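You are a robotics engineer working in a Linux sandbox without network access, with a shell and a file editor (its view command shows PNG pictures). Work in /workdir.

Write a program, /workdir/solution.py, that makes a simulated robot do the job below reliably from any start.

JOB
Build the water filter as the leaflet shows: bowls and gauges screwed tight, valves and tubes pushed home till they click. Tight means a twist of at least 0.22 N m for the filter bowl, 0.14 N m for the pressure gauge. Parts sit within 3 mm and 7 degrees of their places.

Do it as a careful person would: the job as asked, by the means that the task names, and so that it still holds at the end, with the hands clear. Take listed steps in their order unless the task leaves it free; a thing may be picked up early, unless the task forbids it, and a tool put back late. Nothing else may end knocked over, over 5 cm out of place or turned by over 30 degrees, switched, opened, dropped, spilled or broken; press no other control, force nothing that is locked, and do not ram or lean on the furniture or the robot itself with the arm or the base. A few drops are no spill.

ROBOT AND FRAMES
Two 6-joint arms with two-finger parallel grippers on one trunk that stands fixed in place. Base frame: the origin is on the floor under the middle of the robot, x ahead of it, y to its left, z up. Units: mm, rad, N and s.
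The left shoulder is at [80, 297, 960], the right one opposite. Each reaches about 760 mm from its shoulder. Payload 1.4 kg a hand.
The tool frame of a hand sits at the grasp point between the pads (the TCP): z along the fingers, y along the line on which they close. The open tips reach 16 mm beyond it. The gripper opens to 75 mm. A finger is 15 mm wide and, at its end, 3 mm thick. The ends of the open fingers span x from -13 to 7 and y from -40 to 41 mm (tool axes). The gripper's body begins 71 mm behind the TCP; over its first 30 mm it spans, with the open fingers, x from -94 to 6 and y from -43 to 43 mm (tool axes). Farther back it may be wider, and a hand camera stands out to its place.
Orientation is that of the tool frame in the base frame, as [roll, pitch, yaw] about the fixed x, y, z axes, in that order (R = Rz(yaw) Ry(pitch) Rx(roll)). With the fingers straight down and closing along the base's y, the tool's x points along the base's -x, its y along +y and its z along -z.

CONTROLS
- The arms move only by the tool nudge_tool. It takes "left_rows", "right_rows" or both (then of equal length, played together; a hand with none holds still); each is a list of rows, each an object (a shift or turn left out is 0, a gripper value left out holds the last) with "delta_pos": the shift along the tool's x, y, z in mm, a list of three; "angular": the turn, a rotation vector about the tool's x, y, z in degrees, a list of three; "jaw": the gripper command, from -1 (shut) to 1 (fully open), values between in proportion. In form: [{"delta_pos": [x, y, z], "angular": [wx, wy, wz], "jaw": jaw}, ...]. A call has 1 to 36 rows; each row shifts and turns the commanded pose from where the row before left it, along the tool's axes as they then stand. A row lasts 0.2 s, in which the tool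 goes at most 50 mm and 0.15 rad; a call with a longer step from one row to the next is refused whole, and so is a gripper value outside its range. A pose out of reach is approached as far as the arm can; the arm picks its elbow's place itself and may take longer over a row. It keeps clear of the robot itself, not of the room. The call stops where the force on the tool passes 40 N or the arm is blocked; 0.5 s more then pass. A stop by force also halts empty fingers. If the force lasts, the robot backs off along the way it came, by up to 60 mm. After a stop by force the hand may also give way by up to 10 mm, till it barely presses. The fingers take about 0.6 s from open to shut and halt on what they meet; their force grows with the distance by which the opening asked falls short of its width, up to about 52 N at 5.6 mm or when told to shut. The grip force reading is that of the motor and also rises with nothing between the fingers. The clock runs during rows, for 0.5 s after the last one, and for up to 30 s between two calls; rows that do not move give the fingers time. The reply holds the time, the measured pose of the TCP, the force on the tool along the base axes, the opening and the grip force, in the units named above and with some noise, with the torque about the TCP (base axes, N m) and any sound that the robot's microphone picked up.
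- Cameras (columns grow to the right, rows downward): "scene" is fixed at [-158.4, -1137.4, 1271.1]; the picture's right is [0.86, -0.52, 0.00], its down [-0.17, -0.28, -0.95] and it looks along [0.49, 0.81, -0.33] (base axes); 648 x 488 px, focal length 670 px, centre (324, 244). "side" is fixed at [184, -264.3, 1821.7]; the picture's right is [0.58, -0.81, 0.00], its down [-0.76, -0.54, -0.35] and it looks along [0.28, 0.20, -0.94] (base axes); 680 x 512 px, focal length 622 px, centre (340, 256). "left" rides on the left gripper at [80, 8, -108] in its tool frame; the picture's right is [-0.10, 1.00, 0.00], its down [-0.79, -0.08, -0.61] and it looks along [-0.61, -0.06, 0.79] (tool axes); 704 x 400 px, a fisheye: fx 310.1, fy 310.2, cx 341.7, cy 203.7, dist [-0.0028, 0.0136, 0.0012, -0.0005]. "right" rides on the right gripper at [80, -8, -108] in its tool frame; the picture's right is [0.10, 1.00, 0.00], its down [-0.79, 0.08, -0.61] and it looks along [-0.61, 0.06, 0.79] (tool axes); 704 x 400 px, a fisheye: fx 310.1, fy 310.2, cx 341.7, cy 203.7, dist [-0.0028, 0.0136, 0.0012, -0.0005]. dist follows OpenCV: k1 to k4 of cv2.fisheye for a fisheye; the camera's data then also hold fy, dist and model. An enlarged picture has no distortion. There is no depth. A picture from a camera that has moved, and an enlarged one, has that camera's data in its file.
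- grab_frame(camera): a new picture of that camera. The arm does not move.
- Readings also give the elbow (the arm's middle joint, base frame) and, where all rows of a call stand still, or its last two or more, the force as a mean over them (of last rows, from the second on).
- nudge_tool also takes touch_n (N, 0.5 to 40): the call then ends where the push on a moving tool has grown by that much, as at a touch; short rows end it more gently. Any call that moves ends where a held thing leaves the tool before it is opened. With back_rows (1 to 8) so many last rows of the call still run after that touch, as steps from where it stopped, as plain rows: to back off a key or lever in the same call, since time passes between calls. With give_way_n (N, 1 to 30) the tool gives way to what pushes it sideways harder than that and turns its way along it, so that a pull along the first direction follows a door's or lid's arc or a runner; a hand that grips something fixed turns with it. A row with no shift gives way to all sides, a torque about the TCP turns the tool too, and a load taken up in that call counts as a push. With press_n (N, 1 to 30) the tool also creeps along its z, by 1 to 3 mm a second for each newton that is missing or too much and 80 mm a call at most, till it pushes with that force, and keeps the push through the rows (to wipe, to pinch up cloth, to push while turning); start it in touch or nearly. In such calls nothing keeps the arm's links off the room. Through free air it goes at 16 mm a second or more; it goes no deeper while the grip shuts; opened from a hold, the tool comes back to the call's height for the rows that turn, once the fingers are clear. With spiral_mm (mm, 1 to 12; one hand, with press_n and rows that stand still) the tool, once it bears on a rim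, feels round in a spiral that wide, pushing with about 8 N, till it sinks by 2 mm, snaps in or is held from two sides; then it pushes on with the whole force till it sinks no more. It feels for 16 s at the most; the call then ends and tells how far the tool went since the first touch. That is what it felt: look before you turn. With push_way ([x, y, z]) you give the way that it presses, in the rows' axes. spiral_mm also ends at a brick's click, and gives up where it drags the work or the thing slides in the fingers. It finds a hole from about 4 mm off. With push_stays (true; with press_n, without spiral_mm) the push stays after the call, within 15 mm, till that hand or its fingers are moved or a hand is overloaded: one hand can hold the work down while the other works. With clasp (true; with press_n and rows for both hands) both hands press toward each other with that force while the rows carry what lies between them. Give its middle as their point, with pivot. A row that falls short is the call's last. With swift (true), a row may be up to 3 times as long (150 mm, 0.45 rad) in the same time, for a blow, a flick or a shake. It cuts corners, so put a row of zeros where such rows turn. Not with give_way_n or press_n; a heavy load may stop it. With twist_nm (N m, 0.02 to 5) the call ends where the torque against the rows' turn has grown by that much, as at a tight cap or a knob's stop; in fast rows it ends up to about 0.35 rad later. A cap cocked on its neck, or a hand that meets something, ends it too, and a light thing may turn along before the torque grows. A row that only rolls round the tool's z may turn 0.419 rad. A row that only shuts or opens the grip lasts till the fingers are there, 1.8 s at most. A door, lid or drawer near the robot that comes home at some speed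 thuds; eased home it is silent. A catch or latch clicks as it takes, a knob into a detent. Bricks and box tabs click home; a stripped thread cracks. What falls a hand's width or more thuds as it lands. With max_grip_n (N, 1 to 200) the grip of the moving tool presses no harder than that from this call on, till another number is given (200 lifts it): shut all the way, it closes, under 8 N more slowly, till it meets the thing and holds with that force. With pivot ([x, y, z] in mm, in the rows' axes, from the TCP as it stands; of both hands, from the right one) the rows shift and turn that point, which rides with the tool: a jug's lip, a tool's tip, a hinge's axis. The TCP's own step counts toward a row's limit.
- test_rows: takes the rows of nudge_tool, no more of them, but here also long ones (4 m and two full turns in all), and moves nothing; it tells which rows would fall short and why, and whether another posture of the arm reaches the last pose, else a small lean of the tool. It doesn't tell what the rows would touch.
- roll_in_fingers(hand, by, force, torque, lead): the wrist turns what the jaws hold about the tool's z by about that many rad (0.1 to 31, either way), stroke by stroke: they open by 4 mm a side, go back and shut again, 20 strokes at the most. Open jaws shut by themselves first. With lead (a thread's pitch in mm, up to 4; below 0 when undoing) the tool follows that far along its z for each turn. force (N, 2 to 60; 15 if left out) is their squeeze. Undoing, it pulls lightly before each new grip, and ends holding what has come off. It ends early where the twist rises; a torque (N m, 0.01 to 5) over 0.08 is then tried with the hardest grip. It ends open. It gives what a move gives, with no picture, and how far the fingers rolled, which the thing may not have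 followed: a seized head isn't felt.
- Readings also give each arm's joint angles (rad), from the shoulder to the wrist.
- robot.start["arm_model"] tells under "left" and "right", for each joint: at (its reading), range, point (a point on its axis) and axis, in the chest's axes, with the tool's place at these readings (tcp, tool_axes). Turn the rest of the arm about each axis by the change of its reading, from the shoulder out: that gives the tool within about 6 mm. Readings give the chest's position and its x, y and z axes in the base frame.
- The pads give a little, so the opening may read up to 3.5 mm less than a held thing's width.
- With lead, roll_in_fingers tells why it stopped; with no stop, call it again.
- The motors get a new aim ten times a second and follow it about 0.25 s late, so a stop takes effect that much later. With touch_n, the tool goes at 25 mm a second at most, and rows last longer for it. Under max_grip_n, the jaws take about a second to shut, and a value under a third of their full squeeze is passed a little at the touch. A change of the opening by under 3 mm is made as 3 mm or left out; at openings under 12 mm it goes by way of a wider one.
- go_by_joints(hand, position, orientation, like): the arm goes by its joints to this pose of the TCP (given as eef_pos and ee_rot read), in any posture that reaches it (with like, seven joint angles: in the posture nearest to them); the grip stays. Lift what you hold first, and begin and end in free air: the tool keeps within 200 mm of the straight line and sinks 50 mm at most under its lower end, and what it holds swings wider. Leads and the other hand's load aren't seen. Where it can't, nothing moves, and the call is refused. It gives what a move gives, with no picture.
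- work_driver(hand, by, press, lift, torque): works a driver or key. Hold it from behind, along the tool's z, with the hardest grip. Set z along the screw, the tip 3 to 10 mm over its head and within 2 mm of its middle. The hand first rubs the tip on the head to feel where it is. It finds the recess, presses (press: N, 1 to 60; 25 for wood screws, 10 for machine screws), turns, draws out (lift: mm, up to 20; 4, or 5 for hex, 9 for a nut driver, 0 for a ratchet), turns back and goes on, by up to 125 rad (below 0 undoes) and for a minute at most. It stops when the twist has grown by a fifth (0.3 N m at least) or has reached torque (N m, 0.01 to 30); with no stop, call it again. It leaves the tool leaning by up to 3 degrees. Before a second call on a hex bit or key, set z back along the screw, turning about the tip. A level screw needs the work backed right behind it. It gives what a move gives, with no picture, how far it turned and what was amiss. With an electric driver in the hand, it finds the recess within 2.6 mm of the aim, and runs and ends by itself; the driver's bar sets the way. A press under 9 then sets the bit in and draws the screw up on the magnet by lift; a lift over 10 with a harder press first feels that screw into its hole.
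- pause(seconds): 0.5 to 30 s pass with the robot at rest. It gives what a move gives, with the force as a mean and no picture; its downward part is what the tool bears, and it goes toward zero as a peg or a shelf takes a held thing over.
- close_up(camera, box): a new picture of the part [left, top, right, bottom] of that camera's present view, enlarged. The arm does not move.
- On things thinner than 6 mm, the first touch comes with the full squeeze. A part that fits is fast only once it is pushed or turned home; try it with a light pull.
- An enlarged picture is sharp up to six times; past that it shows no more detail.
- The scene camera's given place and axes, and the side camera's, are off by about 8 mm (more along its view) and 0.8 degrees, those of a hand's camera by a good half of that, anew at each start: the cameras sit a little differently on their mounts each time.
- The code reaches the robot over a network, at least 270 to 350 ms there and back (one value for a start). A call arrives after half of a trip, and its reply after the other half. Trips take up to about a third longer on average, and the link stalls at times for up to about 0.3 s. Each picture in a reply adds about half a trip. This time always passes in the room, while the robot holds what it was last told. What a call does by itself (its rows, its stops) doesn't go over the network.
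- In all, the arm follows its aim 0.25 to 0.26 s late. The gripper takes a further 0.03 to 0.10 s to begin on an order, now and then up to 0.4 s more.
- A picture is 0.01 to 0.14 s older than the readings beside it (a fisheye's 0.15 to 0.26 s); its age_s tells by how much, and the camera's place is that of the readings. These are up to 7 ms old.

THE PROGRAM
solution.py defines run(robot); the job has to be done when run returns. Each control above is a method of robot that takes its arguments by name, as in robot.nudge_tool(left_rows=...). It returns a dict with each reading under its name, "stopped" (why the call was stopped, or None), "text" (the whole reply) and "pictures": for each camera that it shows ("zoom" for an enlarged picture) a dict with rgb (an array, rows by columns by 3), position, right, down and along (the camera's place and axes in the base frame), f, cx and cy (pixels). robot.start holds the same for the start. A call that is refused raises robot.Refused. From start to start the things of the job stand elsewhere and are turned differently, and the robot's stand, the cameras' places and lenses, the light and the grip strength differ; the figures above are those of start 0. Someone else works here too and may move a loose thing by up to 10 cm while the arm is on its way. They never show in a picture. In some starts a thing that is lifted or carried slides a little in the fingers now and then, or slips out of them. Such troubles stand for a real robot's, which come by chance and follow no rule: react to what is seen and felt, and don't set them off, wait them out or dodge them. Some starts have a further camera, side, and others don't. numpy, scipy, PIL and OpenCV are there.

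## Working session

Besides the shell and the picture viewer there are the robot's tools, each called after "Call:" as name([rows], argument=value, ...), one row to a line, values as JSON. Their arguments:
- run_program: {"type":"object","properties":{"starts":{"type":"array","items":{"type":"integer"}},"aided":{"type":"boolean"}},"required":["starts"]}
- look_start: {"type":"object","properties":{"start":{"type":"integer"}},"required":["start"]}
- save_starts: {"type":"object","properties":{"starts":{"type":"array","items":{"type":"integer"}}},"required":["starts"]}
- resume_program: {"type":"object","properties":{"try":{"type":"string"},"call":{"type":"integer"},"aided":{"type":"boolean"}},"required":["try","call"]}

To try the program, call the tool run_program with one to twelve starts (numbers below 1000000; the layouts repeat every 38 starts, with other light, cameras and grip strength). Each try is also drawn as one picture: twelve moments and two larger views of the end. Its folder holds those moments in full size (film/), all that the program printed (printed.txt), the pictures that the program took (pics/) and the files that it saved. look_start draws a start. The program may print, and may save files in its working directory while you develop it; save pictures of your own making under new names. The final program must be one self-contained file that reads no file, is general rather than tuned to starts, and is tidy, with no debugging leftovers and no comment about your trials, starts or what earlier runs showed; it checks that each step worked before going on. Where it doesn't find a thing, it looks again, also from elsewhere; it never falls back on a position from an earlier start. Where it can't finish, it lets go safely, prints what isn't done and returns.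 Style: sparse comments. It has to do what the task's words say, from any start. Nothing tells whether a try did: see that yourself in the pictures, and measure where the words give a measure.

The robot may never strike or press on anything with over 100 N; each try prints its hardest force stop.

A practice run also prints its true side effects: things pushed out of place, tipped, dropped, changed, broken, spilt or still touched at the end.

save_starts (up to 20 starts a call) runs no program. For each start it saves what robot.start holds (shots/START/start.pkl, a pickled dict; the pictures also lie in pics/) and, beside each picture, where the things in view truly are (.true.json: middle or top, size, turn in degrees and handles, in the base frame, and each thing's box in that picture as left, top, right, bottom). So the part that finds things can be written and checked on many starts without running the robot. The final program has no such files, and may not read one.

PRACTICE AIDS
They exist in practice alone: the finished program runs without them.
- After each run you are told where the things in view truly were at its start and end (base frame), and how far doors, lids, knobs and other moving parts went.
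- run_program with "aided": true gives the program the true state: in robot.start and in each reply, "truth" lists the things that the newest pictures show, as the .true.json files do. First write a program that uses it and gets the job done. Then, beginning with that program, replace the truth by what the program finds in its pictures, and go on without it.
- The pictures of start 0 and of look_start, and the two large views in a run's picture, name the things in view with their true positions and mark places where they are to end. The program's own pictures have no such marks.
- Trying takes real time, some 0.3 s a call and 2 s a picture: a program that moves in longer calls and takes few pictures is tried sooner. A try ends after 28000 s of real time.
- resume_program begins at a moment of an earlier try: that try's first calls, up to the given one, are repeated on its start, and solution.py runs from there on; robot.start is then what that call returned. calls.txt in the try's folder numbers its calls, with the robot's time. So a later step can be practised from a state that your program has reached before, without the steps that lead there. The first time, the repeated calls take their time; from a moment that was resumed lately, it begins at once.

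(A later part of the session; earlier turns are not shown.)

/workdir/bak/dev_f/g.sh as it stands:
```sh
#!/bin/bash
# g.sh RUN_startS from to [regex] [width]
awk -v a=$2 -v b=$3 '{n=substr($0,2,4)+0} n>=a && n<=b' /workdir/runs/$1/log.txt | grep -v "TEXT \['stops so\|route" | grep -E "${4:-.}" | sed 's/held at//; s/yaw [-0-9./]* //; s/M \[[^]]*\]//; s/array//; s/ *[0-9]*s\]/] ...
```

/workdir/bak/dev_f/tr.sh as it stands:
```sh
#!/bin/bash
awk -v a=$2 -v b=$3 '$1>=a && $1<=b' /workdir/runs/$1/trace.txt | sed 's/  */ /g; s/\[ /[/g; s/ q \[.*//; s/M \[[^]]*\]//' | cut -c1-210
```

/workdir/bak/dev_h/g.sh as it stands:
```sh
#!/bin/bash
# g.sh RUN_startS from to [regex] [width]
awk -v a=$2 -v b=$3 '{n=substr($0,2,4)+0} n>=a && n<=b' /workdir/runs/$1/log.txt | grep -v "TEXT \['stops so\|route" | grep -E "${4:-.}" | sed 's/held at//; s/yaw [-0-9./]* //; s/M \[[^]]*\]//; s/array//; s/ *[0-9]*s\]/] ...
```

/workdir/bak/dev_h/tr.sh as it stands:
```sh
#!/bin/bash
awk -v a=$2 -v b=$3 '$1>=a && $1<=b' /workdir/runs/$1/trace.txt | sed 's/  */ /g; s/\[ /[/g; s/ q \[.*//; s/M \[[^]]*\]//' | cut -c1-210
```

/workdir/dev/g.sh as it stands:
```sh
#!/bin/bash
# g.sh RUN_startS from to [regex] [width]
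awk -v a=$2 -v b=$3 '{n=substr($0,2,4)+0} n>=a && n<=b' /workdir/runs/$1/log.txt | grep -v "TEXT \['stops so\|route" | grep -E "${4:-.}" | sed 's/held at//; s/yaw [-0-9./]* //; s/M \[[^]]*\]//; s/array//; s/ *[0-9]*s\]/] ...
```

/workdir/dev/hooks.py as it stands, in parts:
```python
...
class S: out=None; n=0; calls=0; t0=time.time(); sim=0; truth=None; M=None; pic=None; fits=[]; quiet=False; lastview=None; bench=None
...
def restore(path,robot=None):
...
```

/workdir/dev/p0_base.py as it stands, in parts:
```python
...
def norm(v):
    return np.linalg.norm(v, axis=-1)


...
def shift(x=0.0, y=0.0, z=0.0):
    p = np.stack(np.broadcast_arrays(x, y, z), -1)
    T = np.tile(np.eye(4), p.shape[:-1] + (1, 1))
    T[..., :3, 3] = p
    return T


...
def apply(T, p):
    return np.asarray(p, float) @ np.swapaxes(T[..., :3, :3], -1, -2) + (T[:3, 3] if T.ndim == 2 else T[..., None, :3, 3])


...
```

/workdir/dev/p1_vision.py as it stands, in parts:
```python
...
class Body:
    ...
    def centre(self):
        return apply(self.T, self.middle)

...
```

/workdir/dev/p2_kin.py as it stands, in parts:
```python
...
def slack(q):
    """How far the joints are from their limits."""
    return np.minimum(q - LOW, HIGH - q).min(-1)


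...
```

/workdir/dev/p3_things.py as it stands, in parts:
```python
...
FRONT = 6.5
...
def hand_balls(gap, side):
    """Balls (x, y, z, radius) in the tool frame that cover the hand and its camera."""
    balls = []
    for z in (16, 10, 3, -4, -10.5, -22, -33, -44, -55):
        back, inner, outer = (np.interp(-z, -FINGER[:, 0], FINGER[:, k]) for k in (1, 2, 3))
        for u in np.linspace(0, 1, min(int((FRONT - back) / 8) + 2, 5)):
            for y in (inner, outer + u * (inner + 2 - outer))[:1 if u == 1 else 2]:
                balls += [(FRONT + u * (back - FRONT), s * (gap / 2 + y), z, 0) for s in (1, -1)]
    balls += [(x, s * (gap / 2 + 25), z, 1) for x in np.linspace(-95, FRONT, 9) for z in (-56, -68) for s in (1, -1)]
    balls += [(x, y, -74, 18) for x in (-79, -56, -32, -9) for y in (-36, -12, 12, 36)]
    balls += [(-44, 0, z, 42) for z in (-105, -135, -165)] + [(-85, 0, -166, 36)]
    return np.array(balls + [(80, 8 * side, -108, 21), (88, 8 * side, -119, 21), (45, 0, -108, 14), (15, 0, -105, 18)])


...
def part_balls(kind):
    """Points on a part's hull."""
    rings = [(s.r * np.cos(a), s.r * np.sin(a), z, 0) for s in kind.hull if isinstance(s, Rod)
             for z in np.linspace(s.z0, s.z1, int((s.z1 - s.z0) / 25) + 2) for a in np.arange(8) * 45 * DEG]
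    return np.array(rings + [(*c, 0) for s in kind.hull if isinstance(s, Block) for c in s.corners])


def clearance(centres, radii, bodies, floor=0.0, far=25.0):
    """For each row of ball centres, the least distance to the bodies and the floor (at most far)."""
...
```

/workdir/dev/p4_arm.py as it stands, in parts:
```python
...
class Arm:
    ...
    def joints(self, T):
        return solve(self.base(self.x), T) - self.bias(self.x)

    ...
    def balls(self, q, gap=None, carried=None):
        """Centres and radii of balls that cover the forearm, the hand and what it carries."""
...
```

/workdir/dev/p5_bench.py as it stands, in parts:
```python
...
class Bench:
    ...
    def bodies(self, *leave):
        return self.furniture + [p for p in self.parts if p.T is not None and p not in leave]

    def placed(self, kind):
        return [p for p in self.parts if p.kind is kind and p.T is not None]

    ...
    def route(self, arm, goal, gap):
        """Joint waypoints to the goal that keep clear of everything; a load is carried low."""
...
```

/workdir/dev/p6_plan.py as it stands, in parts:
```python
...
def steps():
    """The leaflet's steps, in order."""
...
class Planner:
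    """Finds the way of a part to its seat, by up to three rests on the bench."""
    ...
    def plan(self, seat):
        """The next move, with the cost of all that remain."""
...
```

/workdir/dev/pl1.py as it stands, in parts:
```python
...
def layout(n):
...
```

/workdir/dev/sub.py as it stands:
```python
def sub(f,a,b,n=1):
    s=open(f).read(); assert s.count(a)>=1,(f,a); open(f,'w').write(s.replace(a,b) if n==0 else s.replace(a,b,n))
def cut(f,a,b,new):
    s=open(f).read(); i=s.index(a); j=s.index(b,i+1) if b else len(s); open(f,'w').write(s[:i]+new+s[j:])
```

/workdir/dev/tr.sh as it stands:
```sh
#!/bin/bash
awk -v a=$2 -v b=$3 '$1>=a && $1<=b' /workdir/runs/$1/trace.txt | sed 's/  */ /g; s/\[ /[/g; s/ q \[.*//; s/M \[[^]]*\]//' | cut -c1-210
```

```bash
cd /workdir; cp -r dev bak/dev_i; cat dev/pl6.py; cat dev/dv.py; cat dev/pl10.py
```

```text
from pl1 import *
import multiprocessing,hooks
def plan_all(b,tag,verbose=False):
    out=[]
    for seat in sum(steps(),[]):
        ps=sorted((p for p in b.parts if p.kind is seat.kind and not p.fitted),key=lambda p:norm(p.centre-seat.T[:3,3]))
        if not ps: p=Part(seat.kind); p.T=seat.T; p.fitted=True; b.parts.append(p); continue
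        for p in ps:
            t=time.time(); T0=p.T; line=f'{tag} {seat.kind.name[:12]:12s} {p.centre[:2].round()} yaw {np.arctan2(p.T[1,2],p.T[0,2])/DEG:.0f}'; c=None; n=0
            try:
                for n in range(1,5):
                    m=Planner(b,p).plan(seat); c=c or m.cost
                    line+=f' | c{m.cost:.0f} {m.arm.name[0]} h{p.kind.levels[m.grip]:.0f} t{p.kind.tilts[m.grip]/DEG:.0f} {m.heading/DEG:.0f} '+('' if m.last else f'{m.goal[:2,3].round()}{"L" if abs(m.goal[2,2])<.5 else ""}')
                    if m.last: break
                    p.T=m.goal
                if p.kind in (BOWL,GAUGE):
                    p.T=shift(z=seat.free)@seat.T; a,g,s=Planner(b,p).wrench(p.T); line+=f' W {a.name[0]} t{np.arccos(-g[2,2])/DEG:.0f} x{s/DEG:.0f}'
                break
            except Trouble as e: line+=' FAIL'; c=99; p.T=T0
        out.append((c,n,seat.kind.name,line+f' {time.time()-t:.1f}s')); p.T=seat.T; p.fitted=True
    return out
def real(n): return plan_all(layout(n),f'L{n}')
if __name__=='__main__':
    hooks.S.out=open('/dev/null','w')
    res=sum(multiprocessing.Pool(2).map(real,range(12)),[])
    for c,n,k,l in res:
        if c>float(sys.argv[1]) or len(sys.argv)>2 and sys.argv[2] in k: print(l)
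    print('moves',sum(r[1] for r in res)/12)
import glob, os, pickle, sys, time
_here=os.path.dirname(os.path.abspath(__file__))
for _f in sorted(glob.glob(_here+'/p[0-9]*.py')):
    exec(compile(open(_f).read(),_f,'exec'))
sys.path.insert(0,_here+'/..')
from mont import montage
np.set_printoptions(suppress=True,precision=2,linewidth=170)
def camT(p):
    T=np.eye(4); T[:3,:3]=Rotation.from_matrix(np.array([p['right'],p['down'],p['along']]).T).as_matrix(); T[:3,3]=p['position']; return T
def draw(view,bodies,others=(),im=None,label=None):
    im=np.clip(view.rgb[:,:,::-1],0,255).astype(np.uint8).copy() if im is None else im
    P,s,a,b=view.edges(bodies,others)
    if len(P):
        off,like,n=view.offsets(P,s,a,b,3)
        for uv,o,l in zip(view.pixel(P),off,like):
            cv2.circle(im,tuple(int(x) for x in np.round(uv*16)),20,(0,255,0) if abs(o)<1.5 and l>0.35 else (255,0,255),-1,cv2.LINE_AA,4)
    if label is not None: cv2.putText(im,str(label),(5,25),0,0.8,(0,255,255),2)
    return im
from hooks import *
import multiprocessing,hooks
hooks.S.out=open('/dev/null','w')
state,name,ri=sys.argv[1],sys.argv[2],int(sys.argv[3])
def one(a):
    x,y,yaw=a
    b=restore(state); seat=next(s for st in b.steps for s in st if not s.part and name in s.kind.name)
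    ps=[p for p in b.parts if p.kind is seat.kind and not p.fitted]; p=ps[0]
    for q in b.parts:
        if not q.fitted and q is not p: q.T=shift(0,2000)
    p.T=shift(x,y,level(x,y))@rz(yaw*DEG)@p.kind.rests[ri]
    if min(bd.gap(apply(p.T,part_balls(p.kind)[:,:3])).min() for bd in b.bodies(p))<-2.5: return ' -'
    if p.kind in TUBES and p.T[0,2]<0 and ri: p.T=p.T@shift(z=75)@rx(np.pi)
    try: return '%2.0f'%min(Planner(b,p).plan(seat).cost,99)
    except Trouble: return ' X'
xs=eval(sys.argv[4]); ys=eval(sys.argv[5]); yaws=eval(sys.argv[6])
with multiprocessing.Pool(2) as P:
    for y in ys:
        r=P.map(one,[(x,y,w) for x in xs for w in yaws]); n=len(yaws)
        print(f'y {y:5d}',' | '.join(f'x{x}: '+' '.join(r[i*n:i*n+n]) for i,x in enumerate(xs)),flush=True)
```

```bash
cd /workdir/dev; export OMP_NUM_THREADS=1; cat pl1.py | head -40; time python3 pl6.py 0 > /tmp/before.txt; python3 - <<'F'
from sub import sub
sub('p3_things.py',"""        for u in np.linspace(0, 1, min(int((FRONT - back) / 8) + 2, 5)):
            for y in (inner, outer + u * (inner + 2 - outer))[:1 if u == 1 else 2]:
                balls += [(FRONT + u * (back - FRONT), s * (gap / 2 + y), z, 0) for s in (1, -1)]
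""","""        across = np.linspace(FRONT, back, min(int((FRONT - back) / 8) + 2, 5))
        balls += [(x, s * (gap / 2 + y), z, 0) for x in across for y in (inner, outer) for s in (1, -1)]
""")
F
time python3 pl6.py 0 > /tmp/after.txt; tail -1 /tmp/before.txt /tmp/after.txt; grep -c FAIL /tmp/before.txt /tmp/after.txt
```

```text
from ev import *
import json
def layout(n):
    st=pickle.load(open(f'/workdir/shots/{n}/start.pkl','rb'))
    seen={}
    for f in glob.glob(f'/workdir/shots/{n}/pics/*.true.json'):
        j=json.load(open(f)); j=j if isinstance(j,list) else j.get('things',j)
        for t in j: seen[t['name'],tuple(t['centre'])]=t
    truth=list(seen.values()); g=[t['centre'] for t in truth if 'gasket' in t['name']]
    M=np.array([g[0][0]+150,0,740.]); tb=[t for t in truth if 'tube' in t['name']]; M[1]=tb[0]['centre'][1]+365
    class R: pass
    r=R(); r.start=st; b=Bench(r); b.parts=true_parts(truth,M)
    for a in b.arms: a.x[:2]=540-M[0],-M[1]; a.q=b.rest_pose(a)
    b.find_furniture(); b.surveyed=True; b.M=M
    return b
def filled(n,upto):
    b=layout(n); ss=sum(steps(),[])
    for seat in ss[:upto]:
        p=next((p for p in b.parts if p.kind is seat.kind and not p.fitted),None)
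        if p is None: p=Part(seat.kind); b.parts.append(p)
        p.T=seat.T; p.fitted=True
    return b,ss
if __name__=='__main__':
  import hooks; hooks.S.out=open('/dev/null','w')
  for n in map(int,sys.argv[1:]):
    b=layout(n); print('layout',n,b.M,len(b.parts))
    for seat in sum(steps(),[]):
        ps=[p for p in b.parts if p.kind is seat.kind and not p.fitted]
        if not ps: print('  missing',seat.kind.name); p=Part(seat.kind); p.T=seat.T; p.fitted=True; b.parts.append(p); continue
        p=min(ps,key=lambda p:norm(p.centre-seat.T[:3,3])); t=time.time(); line=f'  {seat.kind.name[:12]:12s} {p.centre[:2].round()}'
        try:
            for i in range(4):
                m=Planner(b,p).plan(seat)
                line+=f' | c{m.cost:.0f} {m.arm.name[0]} h{p.kind.levels[m.grip]:.0f} t{p.kind.tilts[m.grip]/DEG:.0f} {m.take*15}>{m.put*15} '+('' if m.last else f'{m.goal[:2,3].round()}{"L" if abs(m.goal[2,2])<.5 else ""}')
                if m.last: break
                p.T=m.goal
        except Trouble as e: line+=' FAIL'
        print(line,f'{time.time()-t:.1f}s',flush=True); p.T=seat.T; p.fitted=True
/tmp/before.txt:0
/tmp/after.txt:0
real	2m8.234s
user	3m39.121s
sys	0m2.705s

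real	2m23.276s
user	4m5.324s
sys	0m2.669s
tail: option used in invalid context -- 1
```

```bash
cd /workdir/dev; tail -n1 /tmp/before.txt; tail -n1 /tmp/after.txt; diff <(sed 's/ [0-9.]*s$//' /tmp/before.txt) <(sed 's/ [0-9.]*s$//' /tmp/after.txt) | grep '^[<>]' | cut -c1-150 | head -90
```

```text
moves 19.333333333333332
moves 19.333333333333332
< L0 bowl         [ 195. -317.] yaw 51 | c10 r h8 t140 337 [-147.  265.]L | c3 l h64 t60 330  W r t60 x105
> L0 bowl         [ 195. -317.] yaw 51 | c10 r h8 t140 337 [-205.  256.]L | c3 l h124 t50 345  W r t60 x105
< L0 gauge        [-164.  197.] yaw 0 | c3 l h26 t45 30  W l t55 x55
< L0 gauge        [ 67. 371.] yaw 0 | c6 l h26 t30 0 [-133.  220.] | c3 r h26 t45 30  W r t65 x45
> L0 gauge        [-164.  197.] yaw 0 | c3 l h26 t45 30  W l t55 x50
> L0 gauge        [ 67. 371.] yaw 0 | c6 l h26 t30 0 [-133.  220.] | c3 r h26 t45 30  W r t65 x40
< L1 bowl         [-125. -249.] yaw -39 | c4 r h124 t90 0  W l t40 x105
> L1 bowl         [-125. -249.] yaw -39 | c5 r h124 t90 0  W l t40 x105
< L1 gauge        [-119.  185.] yaw 0 | c3 l h26 t45 15  W l t50 x40
< L1 gauge        [  2. 314.] yaw 0 | c6 l h26 t30 0 [-133. -230.] | c3 r h26 t45 0  W r t65 x45
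> L1 gauge        [-119.  185.] yaw 0 | c3 l h26 t45 15  W l t65 x40
> L1 gauge        [  2. 314.] yaw 0 | c6 l h26 t30 0 [-133. -230.] | c3 r h26 t45 0  W r t65 x40
< L1 outlet valve [ -72. -128.] yaw -92 | c10 r h42 t55 135 [ -60. -280.] | c3 r h42 t25 45 
> L1 outlet valve [ -72. -128.] yaw -92 | c11 r h42 t60 135 [ -60. -280.] | c3 r h42 t25 45 
< L2 gauge        [ 35. 263.] yaw 0 | c3 l h26 t-20 98  W l t65 x65
> L2 gauge        [ 35. 263.] yaw 0 | c3 l h26 t-20 98  W l t65 x60
< L3 bowl         [-190. -326.] yaw -166 | c8 r h8 t260 195 [  65. -316.]L | c4 r h64 t60 30  W r t50 x105
> L3 bowl         [-190. -326.] yaw -166 | c8 r h8 t260 195 [  65. -316.]L | c4 r h124 t70 30  W r t50 x105
< L3 gauge        [ 36. 204.] yaw 0 | c3 l h26 t-30 90  W l t65 x70
< L3 gauge        [-159.  427.] yaw 0 | c6 l h26 t50 75 [-173. -280.] | c3 r h26 t-20 30  W r t50 x55
> L3 gauge        [ 36. 204.] yaw 0 | c3 l h26 t-30 90  W l t65 x65
> L3 gauge        [-159.  427.] yaw 0 | c6 l h26 t50 75 [-173. -280.] | c3 r h26 t-20 30  W r t50 x45
< L3 outlet valve [-148. -193.] yaw 142 | c8 r h42 t60 135 [-100. -280.] | c3 r h42 t25 45 
> L3 outlet valve [-148. -193.] yaw 142 | c8 l h42 t-50 300 [-180.  170.] | c3 r h42 t20 330 
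< L4 gauge        [-36. 236.] yaw 0 | c3 l h26 t40 0  W l t60 x70
< L4 gauge        [-208.  307.] yaw 0 | c3 r h26 t40 75  W r t50 x45
> L4 gauge        [-36. 236.] yaw 0 | c3 l h26 t40 0  W l t65 x70
> L4 gauge        [-208.  307.] yaw 0 | c3 r h26 t40 75  W r t50 x40
< L5 bowl         [-171. -390.] yaw 74 | c3 r h124 t60 330  W l t60 x105
> L5 bowl         [-171. -390.] yaw 74 | c3 r h124 t60 345  W l t60 x105
< L5 gauge        [ 69. 300.] yaw 0 | c3 l h26 t40 0  W l t65 x60
< L5 gauge        [-13. 452.] yaw 0 | c6 l h26 t40 0 [-133. -230.] | c3 r h26 t45 15  W r t65 x45
> L5 gauge        [ 69. 300.] yaw 0 | c3 l h26 t40 0  W l t65 x55
> L5 gauge        [-13. 452.] yaw 0 | c6 l h26 t40 0 [-133. -230.] | c3 r h26 t45 15  W r t65 x40
< L6 gasket       [-150.   88.] yaw 0 | c8 r h3 t30 68 
> L6 gasket       [-150.   88.] yaw 0 | c14 r h3 t35 68 
< L6 bowl         [-227. -177.] yaw 67 | c3 r h124 t60 330  W r t60 x100
> L6 bowl         [-227. -177.] yaw 67 | c3 r h124 t60 345  W r t60 x100
< L6 gauge        [-75. 219.] yaw 0 | c3 l h26 t50 0  W l t55 x55
< L6 gauge        [-151.  287.] yaw 0 | c3 r h26 t50 15  W r t65 x45
> L6 gauge        [-75. 219.] yaw 0 | c3 l h26 t50 0  W l t55 x50
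> L6 gauge        [-151.  287.] yaw 0 | c3 r h26 t50 15  W r t65 x40
< L7 gauge        [ 99. 365.] yaw 0 | c3 l h26 t50 0  W l t65 x65
< L7 gauge        [-242.  336.] yaw 0 | c3 r h26 t50 60  W r t65 x45
> L7 gauge        [ 99. 365.] yaw 0 | c3 l h26 t50 0  W l t65 x60
> L7 gauge        [-242.  336.] yaw 0 | c3 r h26 t50 60  W r t65 x40
< L8 gasket       [-150.    0.] yaw 0 | c5 r h3 t25 75 
> L8 gasket       [-150.    0.] yaw 0 | c9 r h3 t30 68 
< L8 gauge        [-114.  162.] yaw 0 | c3 l h26 t50 0  W l t65 x65
< L8 gauge        [-21. 448.] yaw 0 | c6 l h26 t10 0 [-93. 270.] | c3 r h26 t50 15  W r t65 x45
> L8 gauge        [-114.  162.] yaw 0 | c3 l h26 t50 0  W l t65 x60
> L8 gauge        [-21. 448.] yaw 0 | c6 l h26 t10 0 [-93. 270.] | c3 r h26 t50 15  W r t65 x40
< L9 gauge        [ 19. 340.] yaw 0 | c3 l h26 t40 30  W l t60 x55
< L9 gauge        [-116.  324.] yaw 0 | c6 l h26 t40 0 [-133. -230.] | c3 r h26 t45 15  W r t65 x45
> L9 gauge        [ 19. 340.] yaw 0 | c3 l h26 t40 30  W l t60 x50
> L9 gauge        [-116.  324.] yaw 0 | c6 l h26 t40 0 [-133. -230.] | c3 r h26 t45 15  W r t65 x40
< L9 outlet valve [-85. -77.] yaw 97 | c14 l h42 t-45 300 [-220.   70.] | c3 r h42 t20 330 
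> L9 outlet valve [-85. -77.] yaw 97 | c16 l h42 t-45 300 [-220.   70.] | c3 r h42 t20 330 
< L10 gauge        [ 37. 320.] yaw 0 | c3 l h26 t45 0  W l t65 x65
< L10 gauge        [171. 298.] yaw 0 | c7 l h26 t50 0 [-133.  220.] | c3 r h26 t45 15  W r t65 x45
> L10 gauge        [ 37. 320.] yaw 0 | c3 l h26 t45 0  W l t65 x60
> L10 gauge        [171. 298.] yaw 0 | c7 l h26 t50 0 [-133.  220.] | c3 r h26 t45 15  W r t65 x40
< L11 gasket       [-150.    0.] yaw 0 | c6 l h3 t25 292 
> L11 gasket       [-150.    0.] yaw 0 | c12 l h3 t35 292 
< L11 gauge        [-95. 271.] yaw 0 | c3 l h26 t45 0  W l t55 x50
< L11 gauge        [-136.  352.] yaw 0 | c6 l h26 t30 0 [-133. -230.] | c3 r h26 t45 0  W r t50 x45
> L11 gauge        [-95. 271.] yaw 0 | c3 l h26 t45 0  W l t55 x45
> L11 gauge        [-136.  352.] yaw 0 | c6 l h26 t30 0 [-133. -230.] | c3 r h26 t45 0  W r t50 x40
```

```bash
cd /workdir/dev; export OMP_NUM_THREADS=1; cat > pl11.py <<'F'
from pl1 import *
import multiprocessing,hooks
hooks.S.out=open('/dev/null','w')
def one(a):
    n,x,y=a
    b=layout(n); out=''
    for q in b.parts:
        if q.kind is not GASKET: q.T=shift(0,2000)
    c=next(q for q in b.parts if q.kind in CARTRIDGES); c.T=shift(x,y)
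    for seat in steps()[0]:
        p=min((p for p in b.parts if p.kind is GASKET and not p.fitted),key=lambda p:norm(p.centre-seat.T[:3,3]))
        try:
            m=Planner(b,p).plan(seat); T=p.T@rz(m.heading)@GASKET.grasps[m.grip,0]
            room=min(clearance(*m.arm.balls(m.arm.joints(T@shift(z=-k)),69),[c],-99) for k in (0,12,24))
            out+=f' c{m.cost:2.0f}{m.arm.name[0]} t{GASKET.tilts[m.grip]/DEG:2.0f} {m.heading/DEG:3.0f} r{room:4.1f}{" " if m.last else "*"}|'
        except Trouble: out+=' XXXXXXXXXXXXXXXXXXX|'
        p.T=seat.T; p.fitted=True
    return f'L{n} {b.M[:2]} {x} {y:4d} '+out
with multiprocessing.Pool(2) as P:
    for l in P.map(one,[(n,x,y) for n in (0,6) for x in (-86,-214) for y in (-110,-88,-66,-44,-22,0,22,44,66,88,110)]): print(l)
F
time python3 pl11.py
```

```text
L0 [565. -15.] -86 -110  c 5l t25 270 r25.0 | c 8r t30  90 r17.7 | c10r t30 292 r 4.9 |
L0 [565. -15.] -86  -88  c 5l t25 270 r25.0 | c 8r t30  90 r18.0 | c14r t25   0 r21.5 |
L0 [565. -15.] -86  -66  c 5l t25 270 r25.0 | c 8r t30 105 r10.0 | c 9r t30  68 r 4.9 |
L0 [565. -15.] -86  -44  c 5l t25 270 r25.0 | c10l t30 285 r16.2 | c 4r t25  75 r 9.2 |
L0 [565. -15.] -86  -22  c 5l t25 270 r25.0 | c11l t30 292 r 4.9 | c 4r t25  90 r16.3 |
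L0 [565. -15.] -86    0  c 5l t25 270 r25.0 | c15r t30   0 r25.0 | c 4r t25  90 r25.0 |
L0 [565. -15.] -86   22  c 5l t25 270 r16.3 | c 9r t30  68 r 4.9 | c 4r t25  90 r25.0 |
L0 [565. -15.] -86   44  c 5l t25 285 r 9.2 | c 8r t30  75 r16.2 | c 4r t25  90 r25.0 |
L0 [565. -15.] -86   66  c 9l t30 292 r 4.9 | c 8r t30  90 r23.2 | c 4r t25  90 r25.0 |
L0 [565. -15.] -86   88  c15l t25   0 r21.5 | c 8r t30  90 r25.0 | c 4r t25  90 r25.0 |
L0 [565. -15.] -86  110  c11l t30  68 r 4.9 | c 8r t30  90 r25.0 | c 4r t25  90 r25.0 |
L0 [565. -15.] -214 -110  c 5l t25 270 r25.0 | c 8r t30  90 r25.0 | c14r t25   0 r 3.5 |
L0 [565. -15.] -214  -88  c 5l t25 270 r25.0 | c 8r t30  90 r18.0 | c18r t25   0 r 3.8 |
L0 [565. -15.] -214  -66  c 5l t25 270 r25.0 | c 8r t30  75 r10.0 | c 9r t30 113 r 4.9 |
L0 [565. -15.] -214  -44  c 5l t25 270 r25.0 | c10l t30 255 r16.2 | c 4r t25 105 r 9.2 |
L0 [565. -15.] -214  -22  c 5l t25 270 r25.0 | c11l t30 247 r 4.9 | c 4r t25  90 r16.3 |
L0 [565. -15.] -214    0  c 5l t25 270 r25.0 | c21r t45 113 r 2.9 | c 4r t25  90 r25.0 |
L0 [565. -15.] -214   22  c 5l t25 270 r16.3 | c 9r t30 113 r 4.9 | c 4r t25  90 r25.0 |
L0 [565. -15.] -214   44  c 5l t25 255 r 9.2 | c 8r t30 105 r16.2 | c 4r t25  90 r25.0 |
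L0 [565. -15.] -214   66  c 9l t30 247 r 4.9 | c 8r t30  90 r23.2 | c 4r t25  90 r25.0 |
L0 [565. -15.] -214   88  c19l t25   0 r 3.8 | c 8r t30  90 r25.0 | c 4r t25  90 r25.0 |
L0 [565. -15.] -214  110  c15l t25   0 r 3.5 | c 8r t30  90 r25.0 | c 4r t25  90 r25.0 |
L6 [ 565. -115.] -86 -110  c 7r t25  90 r25.0 | c 4r t25  90 r16.2 | c 6r t 0 105 r11.6 |
L6 [ 565. -115.] -86  -88  c 7r t25  90 r25.0 | c 4r t25  90 r24.6 | c14r t25   0 r21.5 |
L6 [ 565. -115.] -86  -66  c 7r t25  90 r18.9 | c 4r t25  98 r12.8 | c 9r t30  68 r 4.9 |
L6 [ 565. -115.] -86  -44  c 7r t25  90 r15.7 | c 5r t20 105 r 7.3 | c 4r t25  75 r 9.2 |
L6 [ 565. -115.] -86  -22  c 7r t25  90 r16.2 | c10r t30 292 r 4.9 | c 4r t20  75 r20.2 |
L6 [ 565. -115.] -86    0  c 7r t25  90 r24.6 | c14r t25   0 r21.5 | c 4r t20  75 r25.0 |
L6 [ 565. -115.] -86   22  c 7r t25  98 r12.8 | c 9r t30  68 r 4.9 | c 4r t20  75 r25.0 |
L6 [ 565. -115.] -86   44  c 8r t25 113 r 3.6 | c 4r t25  75 r 9.2 | c 4r t20  75 r25.0 |
L6 [ 565. -115.] -86   66  c12l t35 292 r10.4 | c 4r t25  90 r16.3 | c 4r t20  75 r25.0 |
L6 [ 565. -115.] -86   88  c15r t30   0 r25.0 | c 4r t25  90 r25.0 | c 4r t20  75 r25.0 |
L6 [ 565. -115.] -86  110  c 9r t30  68 r 4.9 | c 4r t25  90 r25.0 | c 4r t20  75 r25.0 |
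L6 [ 565. -115.] -214 -110  c 7r t25  90 r25.0 | c 4r t25  90 r25.0 | c 6r t 0  75 r11.6 |
L6 [ 565. -115.] -214  -88  c 7r t25  90 r25.0 | c 4r t25  90 r25.0 | c14r t 0   0 r24.3 |
L6 [ 565. -115.] -214  -66  c 7r t25  90 r25.0 | c 4r t25  82 r12.8 | c 6r t 0 285 r11.6 |
L6 [ 565. -115.] -214  -44  c 7r t25  90 r25.0 | c 5r t20  75 r 7.3 | c 5r t20 285 r 7.3 |
L6 [ 565. -115.] -214  -22  c 7r t25  90 r25.0 | c14r t25   0 r 3.5 | c 4r t20  98 r16.2 |
L6 [ 565. -115.] -214    0  c 7r t25  90 r25.0 | c18r t25   0 r 3.8 | c 4r t20  75 r19.7 |
L6 [ 565. -115.] -214   22  c 7r t25  82 r12.8 | c 9r t30 113 r 4.9 | c 4r t20  75 r25.0 |
L6 [ 565. -115.] -214   44  c 8r t25  68 r 3.6 | c 4r t25 105 r 9.2 | c 4r t20  75 r25.0 |
L6 [ 565. -115.] -214   66  c12l t35 247 r10.4 | c 4r t25  90 r16.3 | c 4r t20  75 r25.0 |
L6 [ 565. -115.] -214   88  c21r t25   0 r 3.8 | c 4r t25  90 r25.0 | c 4r t20  75 r25.0 |
L6 [ 565. -115.] -214  110  c 9r t30 113 r 4.9 | c 4r t25  90 r25.0 | c 4r t20  75 r25.0 |
real	0m59.816s
user	1m42.699s
sys	0m1.784s
```

```bash
cd /workdir/dev; export OMP_NUM_THREADS=1; cat > /tmp/b.py <<'F'
import sys; sys.path.insert(0,'/workdir/dev')
from hooks import *
import show
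seen=set()
for r in sorted(glob.glob('/workdir/runs/06[3-6]_start*')):
    s=int(r.split('start')[1])
    if s%38 in seen: continue
    st=sorted(glob.glob(r+'/state*.pkl'))
    if not st: continue
    b=restore(st[0])
    if any(p.fitted for p in b.parts): continue
    seen.add(s%38)
    ps=[p for p in b.parts if p.T is not None]
    out=[]
    for p in ps:
        if p.kind in [GASKET,*TUBES]: continue
        pts=apply(p.T,part_balls(p.kind)[:,:3]); pts=np.vstack([pts*[1,1,0]+[0,0,z] for z in (3,15,25)])
        d,q=min(((q.gap(pts).min(),getattr(getattr(q,'kind',None),'name','furn')) for q in b.bodies(p)))
        out.append((d,p.kind.name[:9],p.centre[:2].round().tolist(),q[:9]))
    out.sort()
    print(s%38,[f'{d:.0f} {a} {c} {q}' for d,a,c,q in out[:3]])
F
python3 /tmp/b.py
```

```text
12 ['10 bowl [-127.0, -190.0] furn', '28 outlet va [-100.0, -298.0] furn', '36 gauge [10.0, 264.0] gauge']
13 ['-1 inlet val [-72.0, 139.0] furn', '27 sediment  [173.0, 270.0] furn', '31 polishing [-220.0, -45.0] furn']
14 ['12 bowl [-118.0, -226.0] bowl', '13 bowl [-29.0, -463.0] furn', '14 bowl [-227.0, -232.0] bowl']
15 ['-1 inlet val [-74.0, 159.0] furn', '14 bowl [-65.0, -244.0] furn', '30 polishing [-100.0, 417.0] gauge']
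16 ['1 bowl [-27.0, -281.0] furn', '24 carbon ca [-41.0, 239.0] furn', '32 polishing [-107.0, 188.0] furn']
17 ['14 bowl [-114.0, -459.0] furn', '22 outlet va [112.0, -246.0] furn', '25 gauge [-144.0, 169.0] furn']
18 ['1 bowl [-162.0, -339.0] furn', '1 bowl [-100.0, -420.0] bowl', '14 gauge [-37.0, 232.0] furn']
19 ['-1 gauge [-75.0, 30.0] furn', '5 bowl [36.0, -328.0] furn', '15 sediment  [-123.0, 159.0] furn']
20 ['2 bowl [-78.0, -209.0] furn', '17 carbon ca [-29.0, 238.0] furn', '44 bowl [111.0, -294.0] furn']
21 ['0 bowl [-126.0, -249.0] bowl', '1 bowl [1.0, -263.0] bowl', '1 sediment  [-34.0, 198.0] furn']
0 ['-1 bowl [-133.0, -325.0] furn', '22 bowl [-192.0, -445.0] outlet va', '29 gauge [64.0, 370.0] inlet val']
1 ['2 outlet va [-72.0, -127.0] furn', '18 bowl [126.0, -280.0] furn', '32 carbon ca [-198.0, 174.0] furn']
2 ['17 bowl [-120.0, -468.0] outlet va', '21 polishing [-139.0, 188.0] inlet val', '22 outlet va [-183.0, -448.0] bowl']
3 ['-1 bowl [25.0, -232.0] furn', '3 gauge [35.0, 204.0] furn', '27 bowl [-190.0, -326.0] furn']
4 ['15 outlet va [-79.0, -197.0] furn', '20 gauge [-37.0, 237.0] furn', '20 bowl [33.0, -274.0] furn']
5 ['2 bowl [-5.0, -272.0] furn', '7 bowl [-77.0, -427.0] bowl', '8 bowl [-171.0, -391.0] bowl']
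6 ['9 polishing [-83.0, 100.0] furn', '17 bowl [-227.0, -177.0] furn', '19 gauge [-74.0, 219.0] furn']
7 ['4 bowl [-12.0, -444.0] furn', '20 bowl [-155.0, -211.0] furn', '25 inlet val [-144.0, 169.0] furn']
8 ['4 carbon ca [-78.0, 18.0] furn', '7 bowl [-65.0, -253.0] furn', '19 gauge [-112.0, 162.0] furn']
9 ['6 outlet va [-86.0, -76.0] furn', '11 sediment  [-20.0, 231.0] furn', '16 bowl [-13.0, -253.0] furn']
10 ['14 bowl [-20.0, -294.0] furn', '19 bowl [110.0, -290.0] bowl', '25 bowl [-149.0, -186.0] furn']
11 ['11 carbon ca [-86.0, -15.0] furn', '23 bowl [19.0, -436.0] furn', '23 gauge [-96.0, 272.0] inlet val']
```

```bash
cd /workdir; bash dev/g.sh 066_start194 205 240 . 150 | grep -v "see_held\|see " ; bash dev/tr.sh 066_start194 214 226 | cut -c1-200; echo; bash dev/g.sh 066_start195 215 245 . 150| grep -v "see_held\|see "; bash dev/tr.sh 066_start195 224 236 | cut -c1-200
```

```text
[ 211] peck [-0. 0.3 -0.8 0.2 0.4 0. ] el 1.91 F [-1.8 -1.1 1.6] gap 33.7 grip 51.3
[ 213] entered carbon cartridge 6 calls
[ 214] lower to -3.0 got [-0.2 0.2 -0.2] F [-4.5 -1.3 9.6] gap 33.7 grip 50.8
[ 215] push 6.0 z 49.0 F [-8.6 -3.8 5.5] gap 33.7 grip 51.3
[ 219] check carbon cartridge True [0. 0. 0. 0. 0. 0.] TRUE [ 9. 0. 92.] tilt 0 want [ 8.5 0. 91.9]
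[ 219] plan polishing cartridge at [ 52. 305. 43.] c4.1 left h68 t70 352 seat 0.6s
[ 222] plan polishing cartridge at [ 56. 304. 43.] c3.9 left h68 t70 0 seat 0.7s
[ 222] TROUBLE Trouble no free way
[ 224] plan polishing cartridge at [ 56. 304. 43.] c3.9 left h68 t70 0 seat 0.6s
[ 226] plan polishing cartridge at [ 56. 304. 43.] c3.9 left h68 t70 322 seat 0.9s
[ 235] grip F [-2.4 0.9 3.8] gap 34.0 grip 51.0
214 r follow<line<lower 5 at [8.4 0.6 120.4] moved [0.1 -0.1 -4.7 -0.2 0.1 0.2] short [1. 0.4 -2.9 0.3 -0.4 0.1] F [-4.5 -1.3 9.6]  gap 33.7 grip 50.8 room 25.0
215 r push<fit_cartridge<place 12 at [8.4 0.8 120.2] moved [-0.1 0.1 -0.2 -0.1 0.2 0. ] short [-0.2 -0.9 -0.4 0.1 -0.1 -0.1] F [-8.6 -3.8 5.5]  gap 33.7 grip 51.3 room 25.0
216 r relax<let_go<fit_cartridge 2 at [8.2 1.4 120.3] moved [-0.2 0.6 0.1 0. 0. 0. ] short [0.3 -0.9 -0.1 0. 0. -0.1] F [-7.6 -4.1 4.6]  gap 33.7 grip 50.8 room 25.0
217 r relax<let_go<fit_cartridge 2 at [8.7 1.6 119.1] moved [0.5 0.2 -1.2 -0.1 0.1 0. ] short [-0.5 -0.2 1.2 0.1 -0.1 -0. ] F [-4.9 -2.7 0.9]  gap 48.6 grip 0.1 room 25.0
218 r follow<line<let_go 8 at [-25.1 3.1 149.6] moved [-33.7 1.4 30.4 0.2 0.3 0.3] short [-3.5 -3.2 0.5 -0.4 0.1 -0.9] F [4.3 1.8 -1.3]  gap 48.6 grip 0.0 room 25.0
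220 r follow<travel<use 21 at [-284.1 -343.1 361.8] moved [-259.3 -345.7 212.1 6.4 20.7 -42.8] short [-1.4 3.1 2. -0. 0.5 0.6] F [1.1 1. -3.3]  gap 48.6 grip 0.0 room 25.0
221 l follow<travel<face 17 at [42.3 338.7 165.1] moved [327.8 -245.9 -205.8 -27.2 5.8 24.8] short [2. 1.6 -2.4 0.3 -0.3 0.7] F [-9.4 0.3 -0.8]  gap 47.9 grip 0.0 room 25.0
223 l relax<back_off<withdraw 2 at [40.4 338. 163.5] moved [-1.8 -0.5 -1.7 -0. 0.4 0. ] short [1.8 0.5 1.1 0. -0.3 -0. ] F [7.1 -0.1 1.5]  gap 47.9 grip 0.0 room 25.0
224 r relax<back_off<withdraw 2 at [-285.2 -342.1 361.3] moved [-1.1 1.1 -0.5 0.3 0.3 -0. ] short [1.1 -1.1 0.6 -0.3 -0.3 -0. ] F [2.2 -1.7 2.6]  gap 48.6 grip 0.1 room 25.0
225 l follow<travel<face 5 at [31.5 296.3 162.8] moved [-8.8 -41.7 -0.7 10. -1.6 -6.4] short [-1.5 1.2 0.8 0.6 0.3 -0.6] F [-2. 0.1 -3. ]  gap 47.9 grip 0.1 room 25.0

[ 215] grip F [-3. 0.2 1.1] gap 33.6 grip 53.4
[ 221] peck [-0.7 0.6 -1. -0. 0.1 -0.2] el 1.16 F [ 0.7 -0.2 2. ] gap 33.6 grip 52.8
[ 223] entered carbon cartridge 5 calls
[ 224] lower to -3.0 got [ 0.3 -0.5 -0.9] F [-5.9 3.6 5.3] gap 33.6 grip 52.9
[ 225] push 6.0 z 49.3 F [-0.3 -1. 3.9] gap 33.6 grip 53.2
[ 229] check carbon cartridge True [0. 0. 0. 0. 0. 0.] TRUE [ 9. 0. 92.] tilt 0 want [ 8.5 0. 91.9]
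[ 229] plan polishing cartridge at [-121. 283. 45.] c3.0 left h55 t45 0 seat 0.8s
[ 231] plan polishing cartridge at [-123. 283. 45.] c3.0 left h55 t45 0 seat 0.6s
[ 231] TROUBLE Trouble no free way
[ 233] plan polishing cartridge at [-123. 283. 45.] c3.0 left h55 t45 0 seat 0.5s
[ 235] plan polishing cartridge at [-123. 283. 45.] c3.0 left h55 t45 0 seat 0.9s
[ 243] grip F [-3. -0.4 2.1] gap 33.1 grip 53.4
224 l follow<line<lower 5 at [6.6 -0.8 118.1] moved [1.3 -0.8 -4.8 0.1 -0.1 -0. ] short [0.8 -0.2 -3. -0.2 -0.1 -0.1] F [-5.9 3.6 5.3]  gap 33.6 grip 52.9 room 25.0
225 l push<fit_cartridge<place 12 at [6.5 -0.7 119. ] moved [-0. 0.1 0.9 0.1 0.1 -0.1] short [-0. -0.2 -0.9 -0.1 -0. 0.1] F [-0.3 -1. 3.9]  gap 33.6 grip 53.2 room 25.0
226 l relax<let_go<fit_cartridge 2 at [6.4 -0.6 119.2] moved [-0.1 0. 0.2 0.1 -0.1 0. ] short [0.1 0. -0.3 -0.1 0.1 -0. ] F [4.5 -3.2 5. ]  gap 33.6 grip 52.6 room 25.0
227 l relax<let_go<fit_cartridge 2 at [7. -0.8 119.8] moved [0.6 -0.2 0.6 -0.1 -0.1 0. ] short [-0.8 -0.2 -0.6 0.1 0.1 -0. ] F [-6.5 4.1 0. ]  gap 48.5 grip 0.1 room 25.0
228 l follow<line<let_go 8 at [-24.8 0.9 153. ] moved [-31.8 1.7 33.2 0.8 0.3 -0.4] short [-0.9 0.5 2.7 -0.6 -0. 1. ] F [7.5 -5. -1. ]  gap 48.5 grip 0.0 room 25.0
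230 l follow<travel<face 14 at [-120.3 282. 153. ] moved [-95.5 281.3 0.5 -15.7 37.4 42.1] short [-3.4 -1.5 -0.6 -0.8 0.2 0.7] F [7.1 0.4 0.2]  gap 48.5 grip 0.2 room 25.0
232 l relax<back_off<withdraw 2 at [-117.2 282.4 154.9] moved [2.8 0.3 2. 0.1 -0.5 -0.1] short [-2.8 -0. -1.8 -0.1 0.5 0.1] F [-5.8 -1.1 -1.7]  gap 48.5 grip 0.1 room 25.0
233 r relax<back_off<withdraw 2 at [-333.8 -492.6 367.6] moved [-0.7 -0.2 0.1 0. 0.1 0.2] short [0.7 0.2 -0.1 -0. -0.1 -0.2] F [-1.9 2.4 -4.8]  gap 69.0 grip 0.0 room 25.0
234 l follow<travel<face 6 at [-123. 278.5 160.1] moved [-5.8 -3.9 5.2 -2. 4.8 13.3] short [0.1 -1.7 0. -0.5 0.5 1.1] F [-1.5 -1.5 0.5]  gap 48.5 grip 0.2 room 25.0
236 l follow<travel<come_to 18 at [-161.6 285.7 91.5] moved [-38.7 7.1 -68.5 21. -44.3 -52.8] short [2.8 -0.6 1.6 0. -0.6 0.3] F [-0.4 1.2 4.1]  gap 48.5 grip 0.0 room 25.0
```

```bash
cd /workdir/dev; export OMP_NUM_THREADS=1; ls ../runs/066_start194/state02[0-3]* ../runs/066_start195/state02[2-4]*; cat > /tmp/c.py <<'F'
import sys; sys.path.insert(0,'/workdir/dev')
from hooks import *
S.out=open('/dev/null','w')
for st in ('066_start194/state0224.pkl','066_start195/state0233.pkl'):
    b=restore('/workdir/runs/'+st); seat=b.steps[1][2]; p=b.placed(seat.kind)[0]
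    for a in b.arms: a.snags=[]
    m=Planner(b,p).plan(seat); arm=m.arm
    G=p.T@rz(m.heading)@p.kind.grasps[m.grip,0]@shift(z=-STANDOFF); goal=arm.joints(G)
    print(st,arm.q,goal,b.room(arm,np.array([arm.q,goal]),48),slack(goal))
    print(' line',b.room(arm,np.linspace(arm.q,goal,15),48))
    print(' back',b.room(arm,arm.joints(G@shift(z=-np.arange(0,100,10.))),48))
    print(' up',b.room(arm,arm.joints(shift(z=np.arange(0,100,10.))@G),48))
    ok=[]
    for k in range(10):
        try: b.route(arm,goal,48); ok.append(1)
        except Trouble: ok.append(0)
    print(ok)
F
python3 /tmp/c.py
```

```text
../runs/066_start194/state0207.pkl
../runs/066_start194/state0219.pkl
../runs/066_start194/state0222.pkl
../runs/066_start194/state0224.pkl
../runs/066_start194/state0239.pkl
../runs/066_start195/state0229.pkl
../runs/066_start195/state0231.pkl
../runs/066_start195/state0233.pkl
../runs/066_start195/state0247.pkl
066_start194/state0224.pkl [-0.1   0.87  0.9   1.23  0.08  1.33] [-0.34  0.62  2.28 -0.89  0.32  0.06] [25.   20.78] 0.6413055550573737
 line [25.   25.   25.   15.75  6.49  4.01  2.06  0.58 -0.26 -0.71 -0.54  0.8   4.53 10.58 20.78]
 back [20.78 23.42 15.9   9.7   5.65  4.65  7.   10.69 14.38 18.07]
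 up [20.78 22.94 25.   25.   25.   25.   25.   25.   25.   25.  ]
[1, 1, 1, 1, 1, 1, 1, 1, 1, 1]
066_start195/state0233.pkl [0.1  0.61 1.37 1.15 0.04 0.62] [ 0.06  0.1   2.56 -0.3  -0.02 -0.07] [25.   13.59] 0.43639947649077016
 line [25.   25.   25.   25.   18.04 11.56  6.17  3.56  4.57  5.83  5.76  4.95  5.86  8.76 13.59]
 back [13.59 19.24 25.   25.   20.62 13.63 19.34 24.56 25.   25.  ]
 up [13.59 15.85 21.58 25.   25.   25.   25.   25.   25.   25.  ]
[1, 1, 1, 1, 1, 1, 1, 1, 1, 1]
```

```bash
cd /workdir/dev; export OMP_NUM_THREADS=1; sed -i 's/state0224/state0222/; s/state0233/state0231/; s/range(10)/range(30)/' /tmp/c.py; python3 /tmp/c.py
```

```text
066_start194/state0222.pkl [-0.1   0.87  0.89  1.23  0.08  1.33] [-0.34  0.62  2.28 -0.89  0.32  0.06] [25.   20.78] 0.6412505701168202
 line [25.   25.   25.   16.75  6.73  4.22  2.1   0.63 -0.31 -0.63 -0.46  0.64  4.4  10.45 20.78]
 back [20.78 23.42 15.9   9.7   5.65  4.65  7.   10.69 14.38 18.07]
 up [20.78 22.94 25.   25.   25.   25.   25.   25.   25.   25.  ]
[1, 1, 1, 1, 1, 1, 1, 1, 1, 1, 0, 1, 1, 1, 1, 1, 1, 1, 1, 1, 1, 1, 1, 1, 1, 1, 1, 1, 1, 1]
066_start195/state0231.pkl [0.1  0.61 1.38 1.15 0.04 0.62] [ 0.06  0.1   2.56 -0.3  -0.03 -0.07] [25.   13.59] 0.43632132223988807
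 line [25.   25.   25.   23.65 16.5  10.2   5.23  3.95  5.01  6.2   5.5   4.96  6.03  8.91 13.59]
 back [13.59 19.24 25.   25.   20.62 13.63 19.34 24.56 25.   25.  ]
 up [13.59 15.85 21.58 25.   25.   25.   25.   25.   25.   25.  ]
[1, 1, 1, 1, 1, 1, 1, 1, 1, 1, 1, 1, 1, 1, 1, 1, 1, 1, 1, 1, 1, 1, 1, 1, 1, 1, 1, 1, 1, 1]
```

```bash
cd /workdir; bash dev/g.sh 066_start191 618 665 . 170 | grep -v "see_held\|see " ; bash dev/tr.sh 066_start191 636 652 | cut -c1-200; echo; bash dev/g.sh 066_start193 572 590 . 170| grep -v "see_held\|see "
```

```text
[ 618] grip F [-8.3 -1.9 0.2] gap 33.0 grip 29.1
[ 619] twist 0.17 F [-4.4 -6. 3.9] gap 33.0 grip 29.0
[ 625] grip F [-4.3 -2.1 0.9] gap 32.8 grip 28.4
[ 626] twist 0.14 F [-6.4 -6.8 3.6] gap 32.8 grip 29.0
[ 633] grip F [-6.9 -2.5 -0.4] gap 33.0 grip 29.8
[ 634] twist 0.14 F [-3.5 -6. 2.5] gap 33.0 grip 29.1
[ 641] grip F [4.3 1.2 2.2] gap 33.0 grip 23.9
[ 642] twist 0.17 F [-4.6 -6.4 3.8] gap 33.0 grip 24.0
[ 648] grip F [-2.4 -2.2 2.9] gap 33.0 grip 29.9
[ 649] STOP nudge_tool stopped in row 16 (right hand): the force on the tool passed its limit at 40 N (the readings are from after the stop)
[ 649] twist 0.03 F [-5. -0.3 4.2] gap 33.3 grip 31.2
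[ 651] TROUBLE Trouble the hand was stopped while turning the bowl
[ 655] check bowl True [0. 0. 4.2 0. 0. 0. ] TRUE [ 8. -80. 104.] tilt 0 want [ 8.5 -80. 99.5]
[ 655] wrench left z [ 0.72 0.26 -0.64] span 90 0.3s
[ 663] grip F [-9.3 8.5 0.1] gap 32.8 grip 29.8
[ 664] twist 0.16 F [-7.6 2.3 4.1] gap 32.8 grip 29.5
636 r relax<stroke<tighten 2 at [1.3 -76.2 166.1] moved [-0.1 -0.2 0.1 0. -0. 0. ] short [0.1 0.3 -0.1 0. 0. -0. ] F [0. 0.7 1.2]  gap 49.1 grip 0.1 room 20.5
637 r follow<tighten<fill 25 at [9.9 -86.4 169.3] moved [8.6 -10.2 3.2 0.1 -0.2 103.6] short [-2.7 -0.8 -2.2 0.2 0.5 0.5] F [-9.4 -1.9 0.6]  gap 49.1 grip 0.0 room 23.5
638 r hop<settle<tighten 9 at [9.6 -89.9 168.9] moved [2.5 6. -1. 0.2 0. -0.2] short [1.2 1.4 -0.7 -0.2 -0.4 -0.3] F [-8.6 -2. 0.9]  gap 49.1 grip 0.0 room 23.4
639 r hop<settle<tighten 9 at [8.4 -88.2 168.2] moved [2.1 6.7 -1.5 0.3 -0.2 -0.2] short [1.6 0.7 -0.2 -0.3 -0.1 -0.4] F [-2.2 -0.9 1. ]  gap 49.1 grip 0.0 room 23.2
640 r grip<stroke<tighten 1 at [7.1 -87.6 167.2] moved [-1.3 0.6 -1. 0.1 0.5 -0. ] short [3.2 -0.2 0.9 -0.2 -0.6 -0.4] F [1.8 -0.3 3.5]  gap 33.0 grip 23.6 room 21.1
641 r grip<stroke<tighten 2 at [7.1 -87.7 167. ] moved [-0. -0. -0.2 0. 0. 0.1] short [2. -0.1 0. -0.3 -0.1 -0.6] F [4.3 1.2 2.2]  gap 33.0 grip 23.9 room 20.9
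642 r stroke<tighten<fill 25 at [1.2 -76.4 163.6] moved [-5.8 11.2 -3.3 -1.8 -0.5 -104.1] short [-4.8 -1.7 -9.6 0. 2.2 0.1] F [-4.6 -6.4 3.8]  gap 33.0 grip 24.0 room 17.4
643 r relax<stroke<tighten 2 at [1.9 -76.8 165.1] moved [0.6 -0.4 1.4 -0.2 -0.5 -0.4] short [-0.6 0.5 -0.4 0.2 0.4 0.4] F [-6. -5.8 1.9]  gap 33.0 grip 23.7 room 18.9
644 r relax<stroke<tighten 2 at [2.6 -76.2 163.5] moved [0.7 0.6 -1.6 -0.1 -0. 0. ] short [-0.7 -0.6 1.8 0.1 0. -0. ] F [-6.5 -6.3 2.1]  gap 48.9 grip 0.1 room 18.3
645 r follow<tighten<fill 25 at [9.7 -85. 168. ] moved [7.1 -8.8 4.6 -0.1 0.9 104.7] short [-2.7 -2.2 -3.2 -0.1 0.6 -0.1] F [-10.8 -2. 0.1]  gap 48.9 grip 0.0 room 22.6
646 r hop<settle<tighten 9 at [8.8 -89. 168.1] moved [1.7 7. -0.9 0.3 -0.3 -0.1] short [2. 0.5 -0.8 -0.3 -0.1 -0.5] F [-9.6 -2.6 0.6]  gap 48.9 grip 0.1 room 22.8
647 r grip<stroke<tighten 1 at [7.3 -88.6 167.6] moved [-1.5 0.4 -0.5 0.2 0.9 0.1] short [3.5 -0.2 -0.1 -0.4 -1. -0.6] F [-2.3 -1.9 2.3]  gap 33.0 grip 30.1 room 21.5
648 r grip<stroke<tighten 2 at [7.4 -88.6 167.4] moved [0.1 0. -0.2 0. -0. -0.1] short [-1.3 0.1 -0.3 0. 0.7 0.1] F [-2.4 -2.2 2.9]  gap 33.0 grip 29.9 room 21.2
649 r stroke<tighten<fill 25 at [2.5 -85.4 165.2] moved [-4.9 3.2 -2.1 -2.3 -0.9 -61.3] short [-6.5 6.3 -11.1 -0.7 1.2 -42.8] F [-5. -0.3 4.2]  gap 33.3 grip 31.2 room 18.6
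650 r relax<stroke<tighten 2 at [1.3 -83.6 165.5] moved [-1.2 1.8 0.3 0.1 0.1 1.3] short [0.6 -0.8 -0.3 -0. -0.1 -1.3] F [-5.8 -1.5 5.4]  gap 33.3 grip 31.3 room 19.0
651 r relax<stroke<tighten 2 at [0.1 -82. 164.4] moved [-1.2 1.6 -1.1 0.1 0.2 0.6] short [1.3 -1.7 1.5 -0.1 -0.3 -0.6] F [-0.7 0.3 1. ]  gap 49.4 grip 0.1 room 19.4
652 l relax<back_off<withdraw 2 at [-330.2 362.4 357.2] moved [-1.4 -1.1 -0.8 -0.3 0.3 0.3] short [1.4 1.1 0.8 0.3 -0.3 -0.3] F [-2. -1.7 -2.9]  gap 48.9 grip 0.1 room 25.0

[ 573] grip F [8.2 3.1 2.9] gap 32.9 grip 25.7
[ 574] twist 0.72 F [-7.1 -6.2 1.5] gap 32.9 grip 24.8
[ 582] grip F [-2.6 -1.1 0. ] gap 33.2 grip 25.0
[ 583] STOP nudge_tool stopped in row 21 (right hand): the held thing left the tool
[ 583] twist -0.02 F [-2.8 0.6 1. ] gap 0.0 grip 41.0
[ 585] TROUBLE Trouble the hand was stopped while turning the bowl
```

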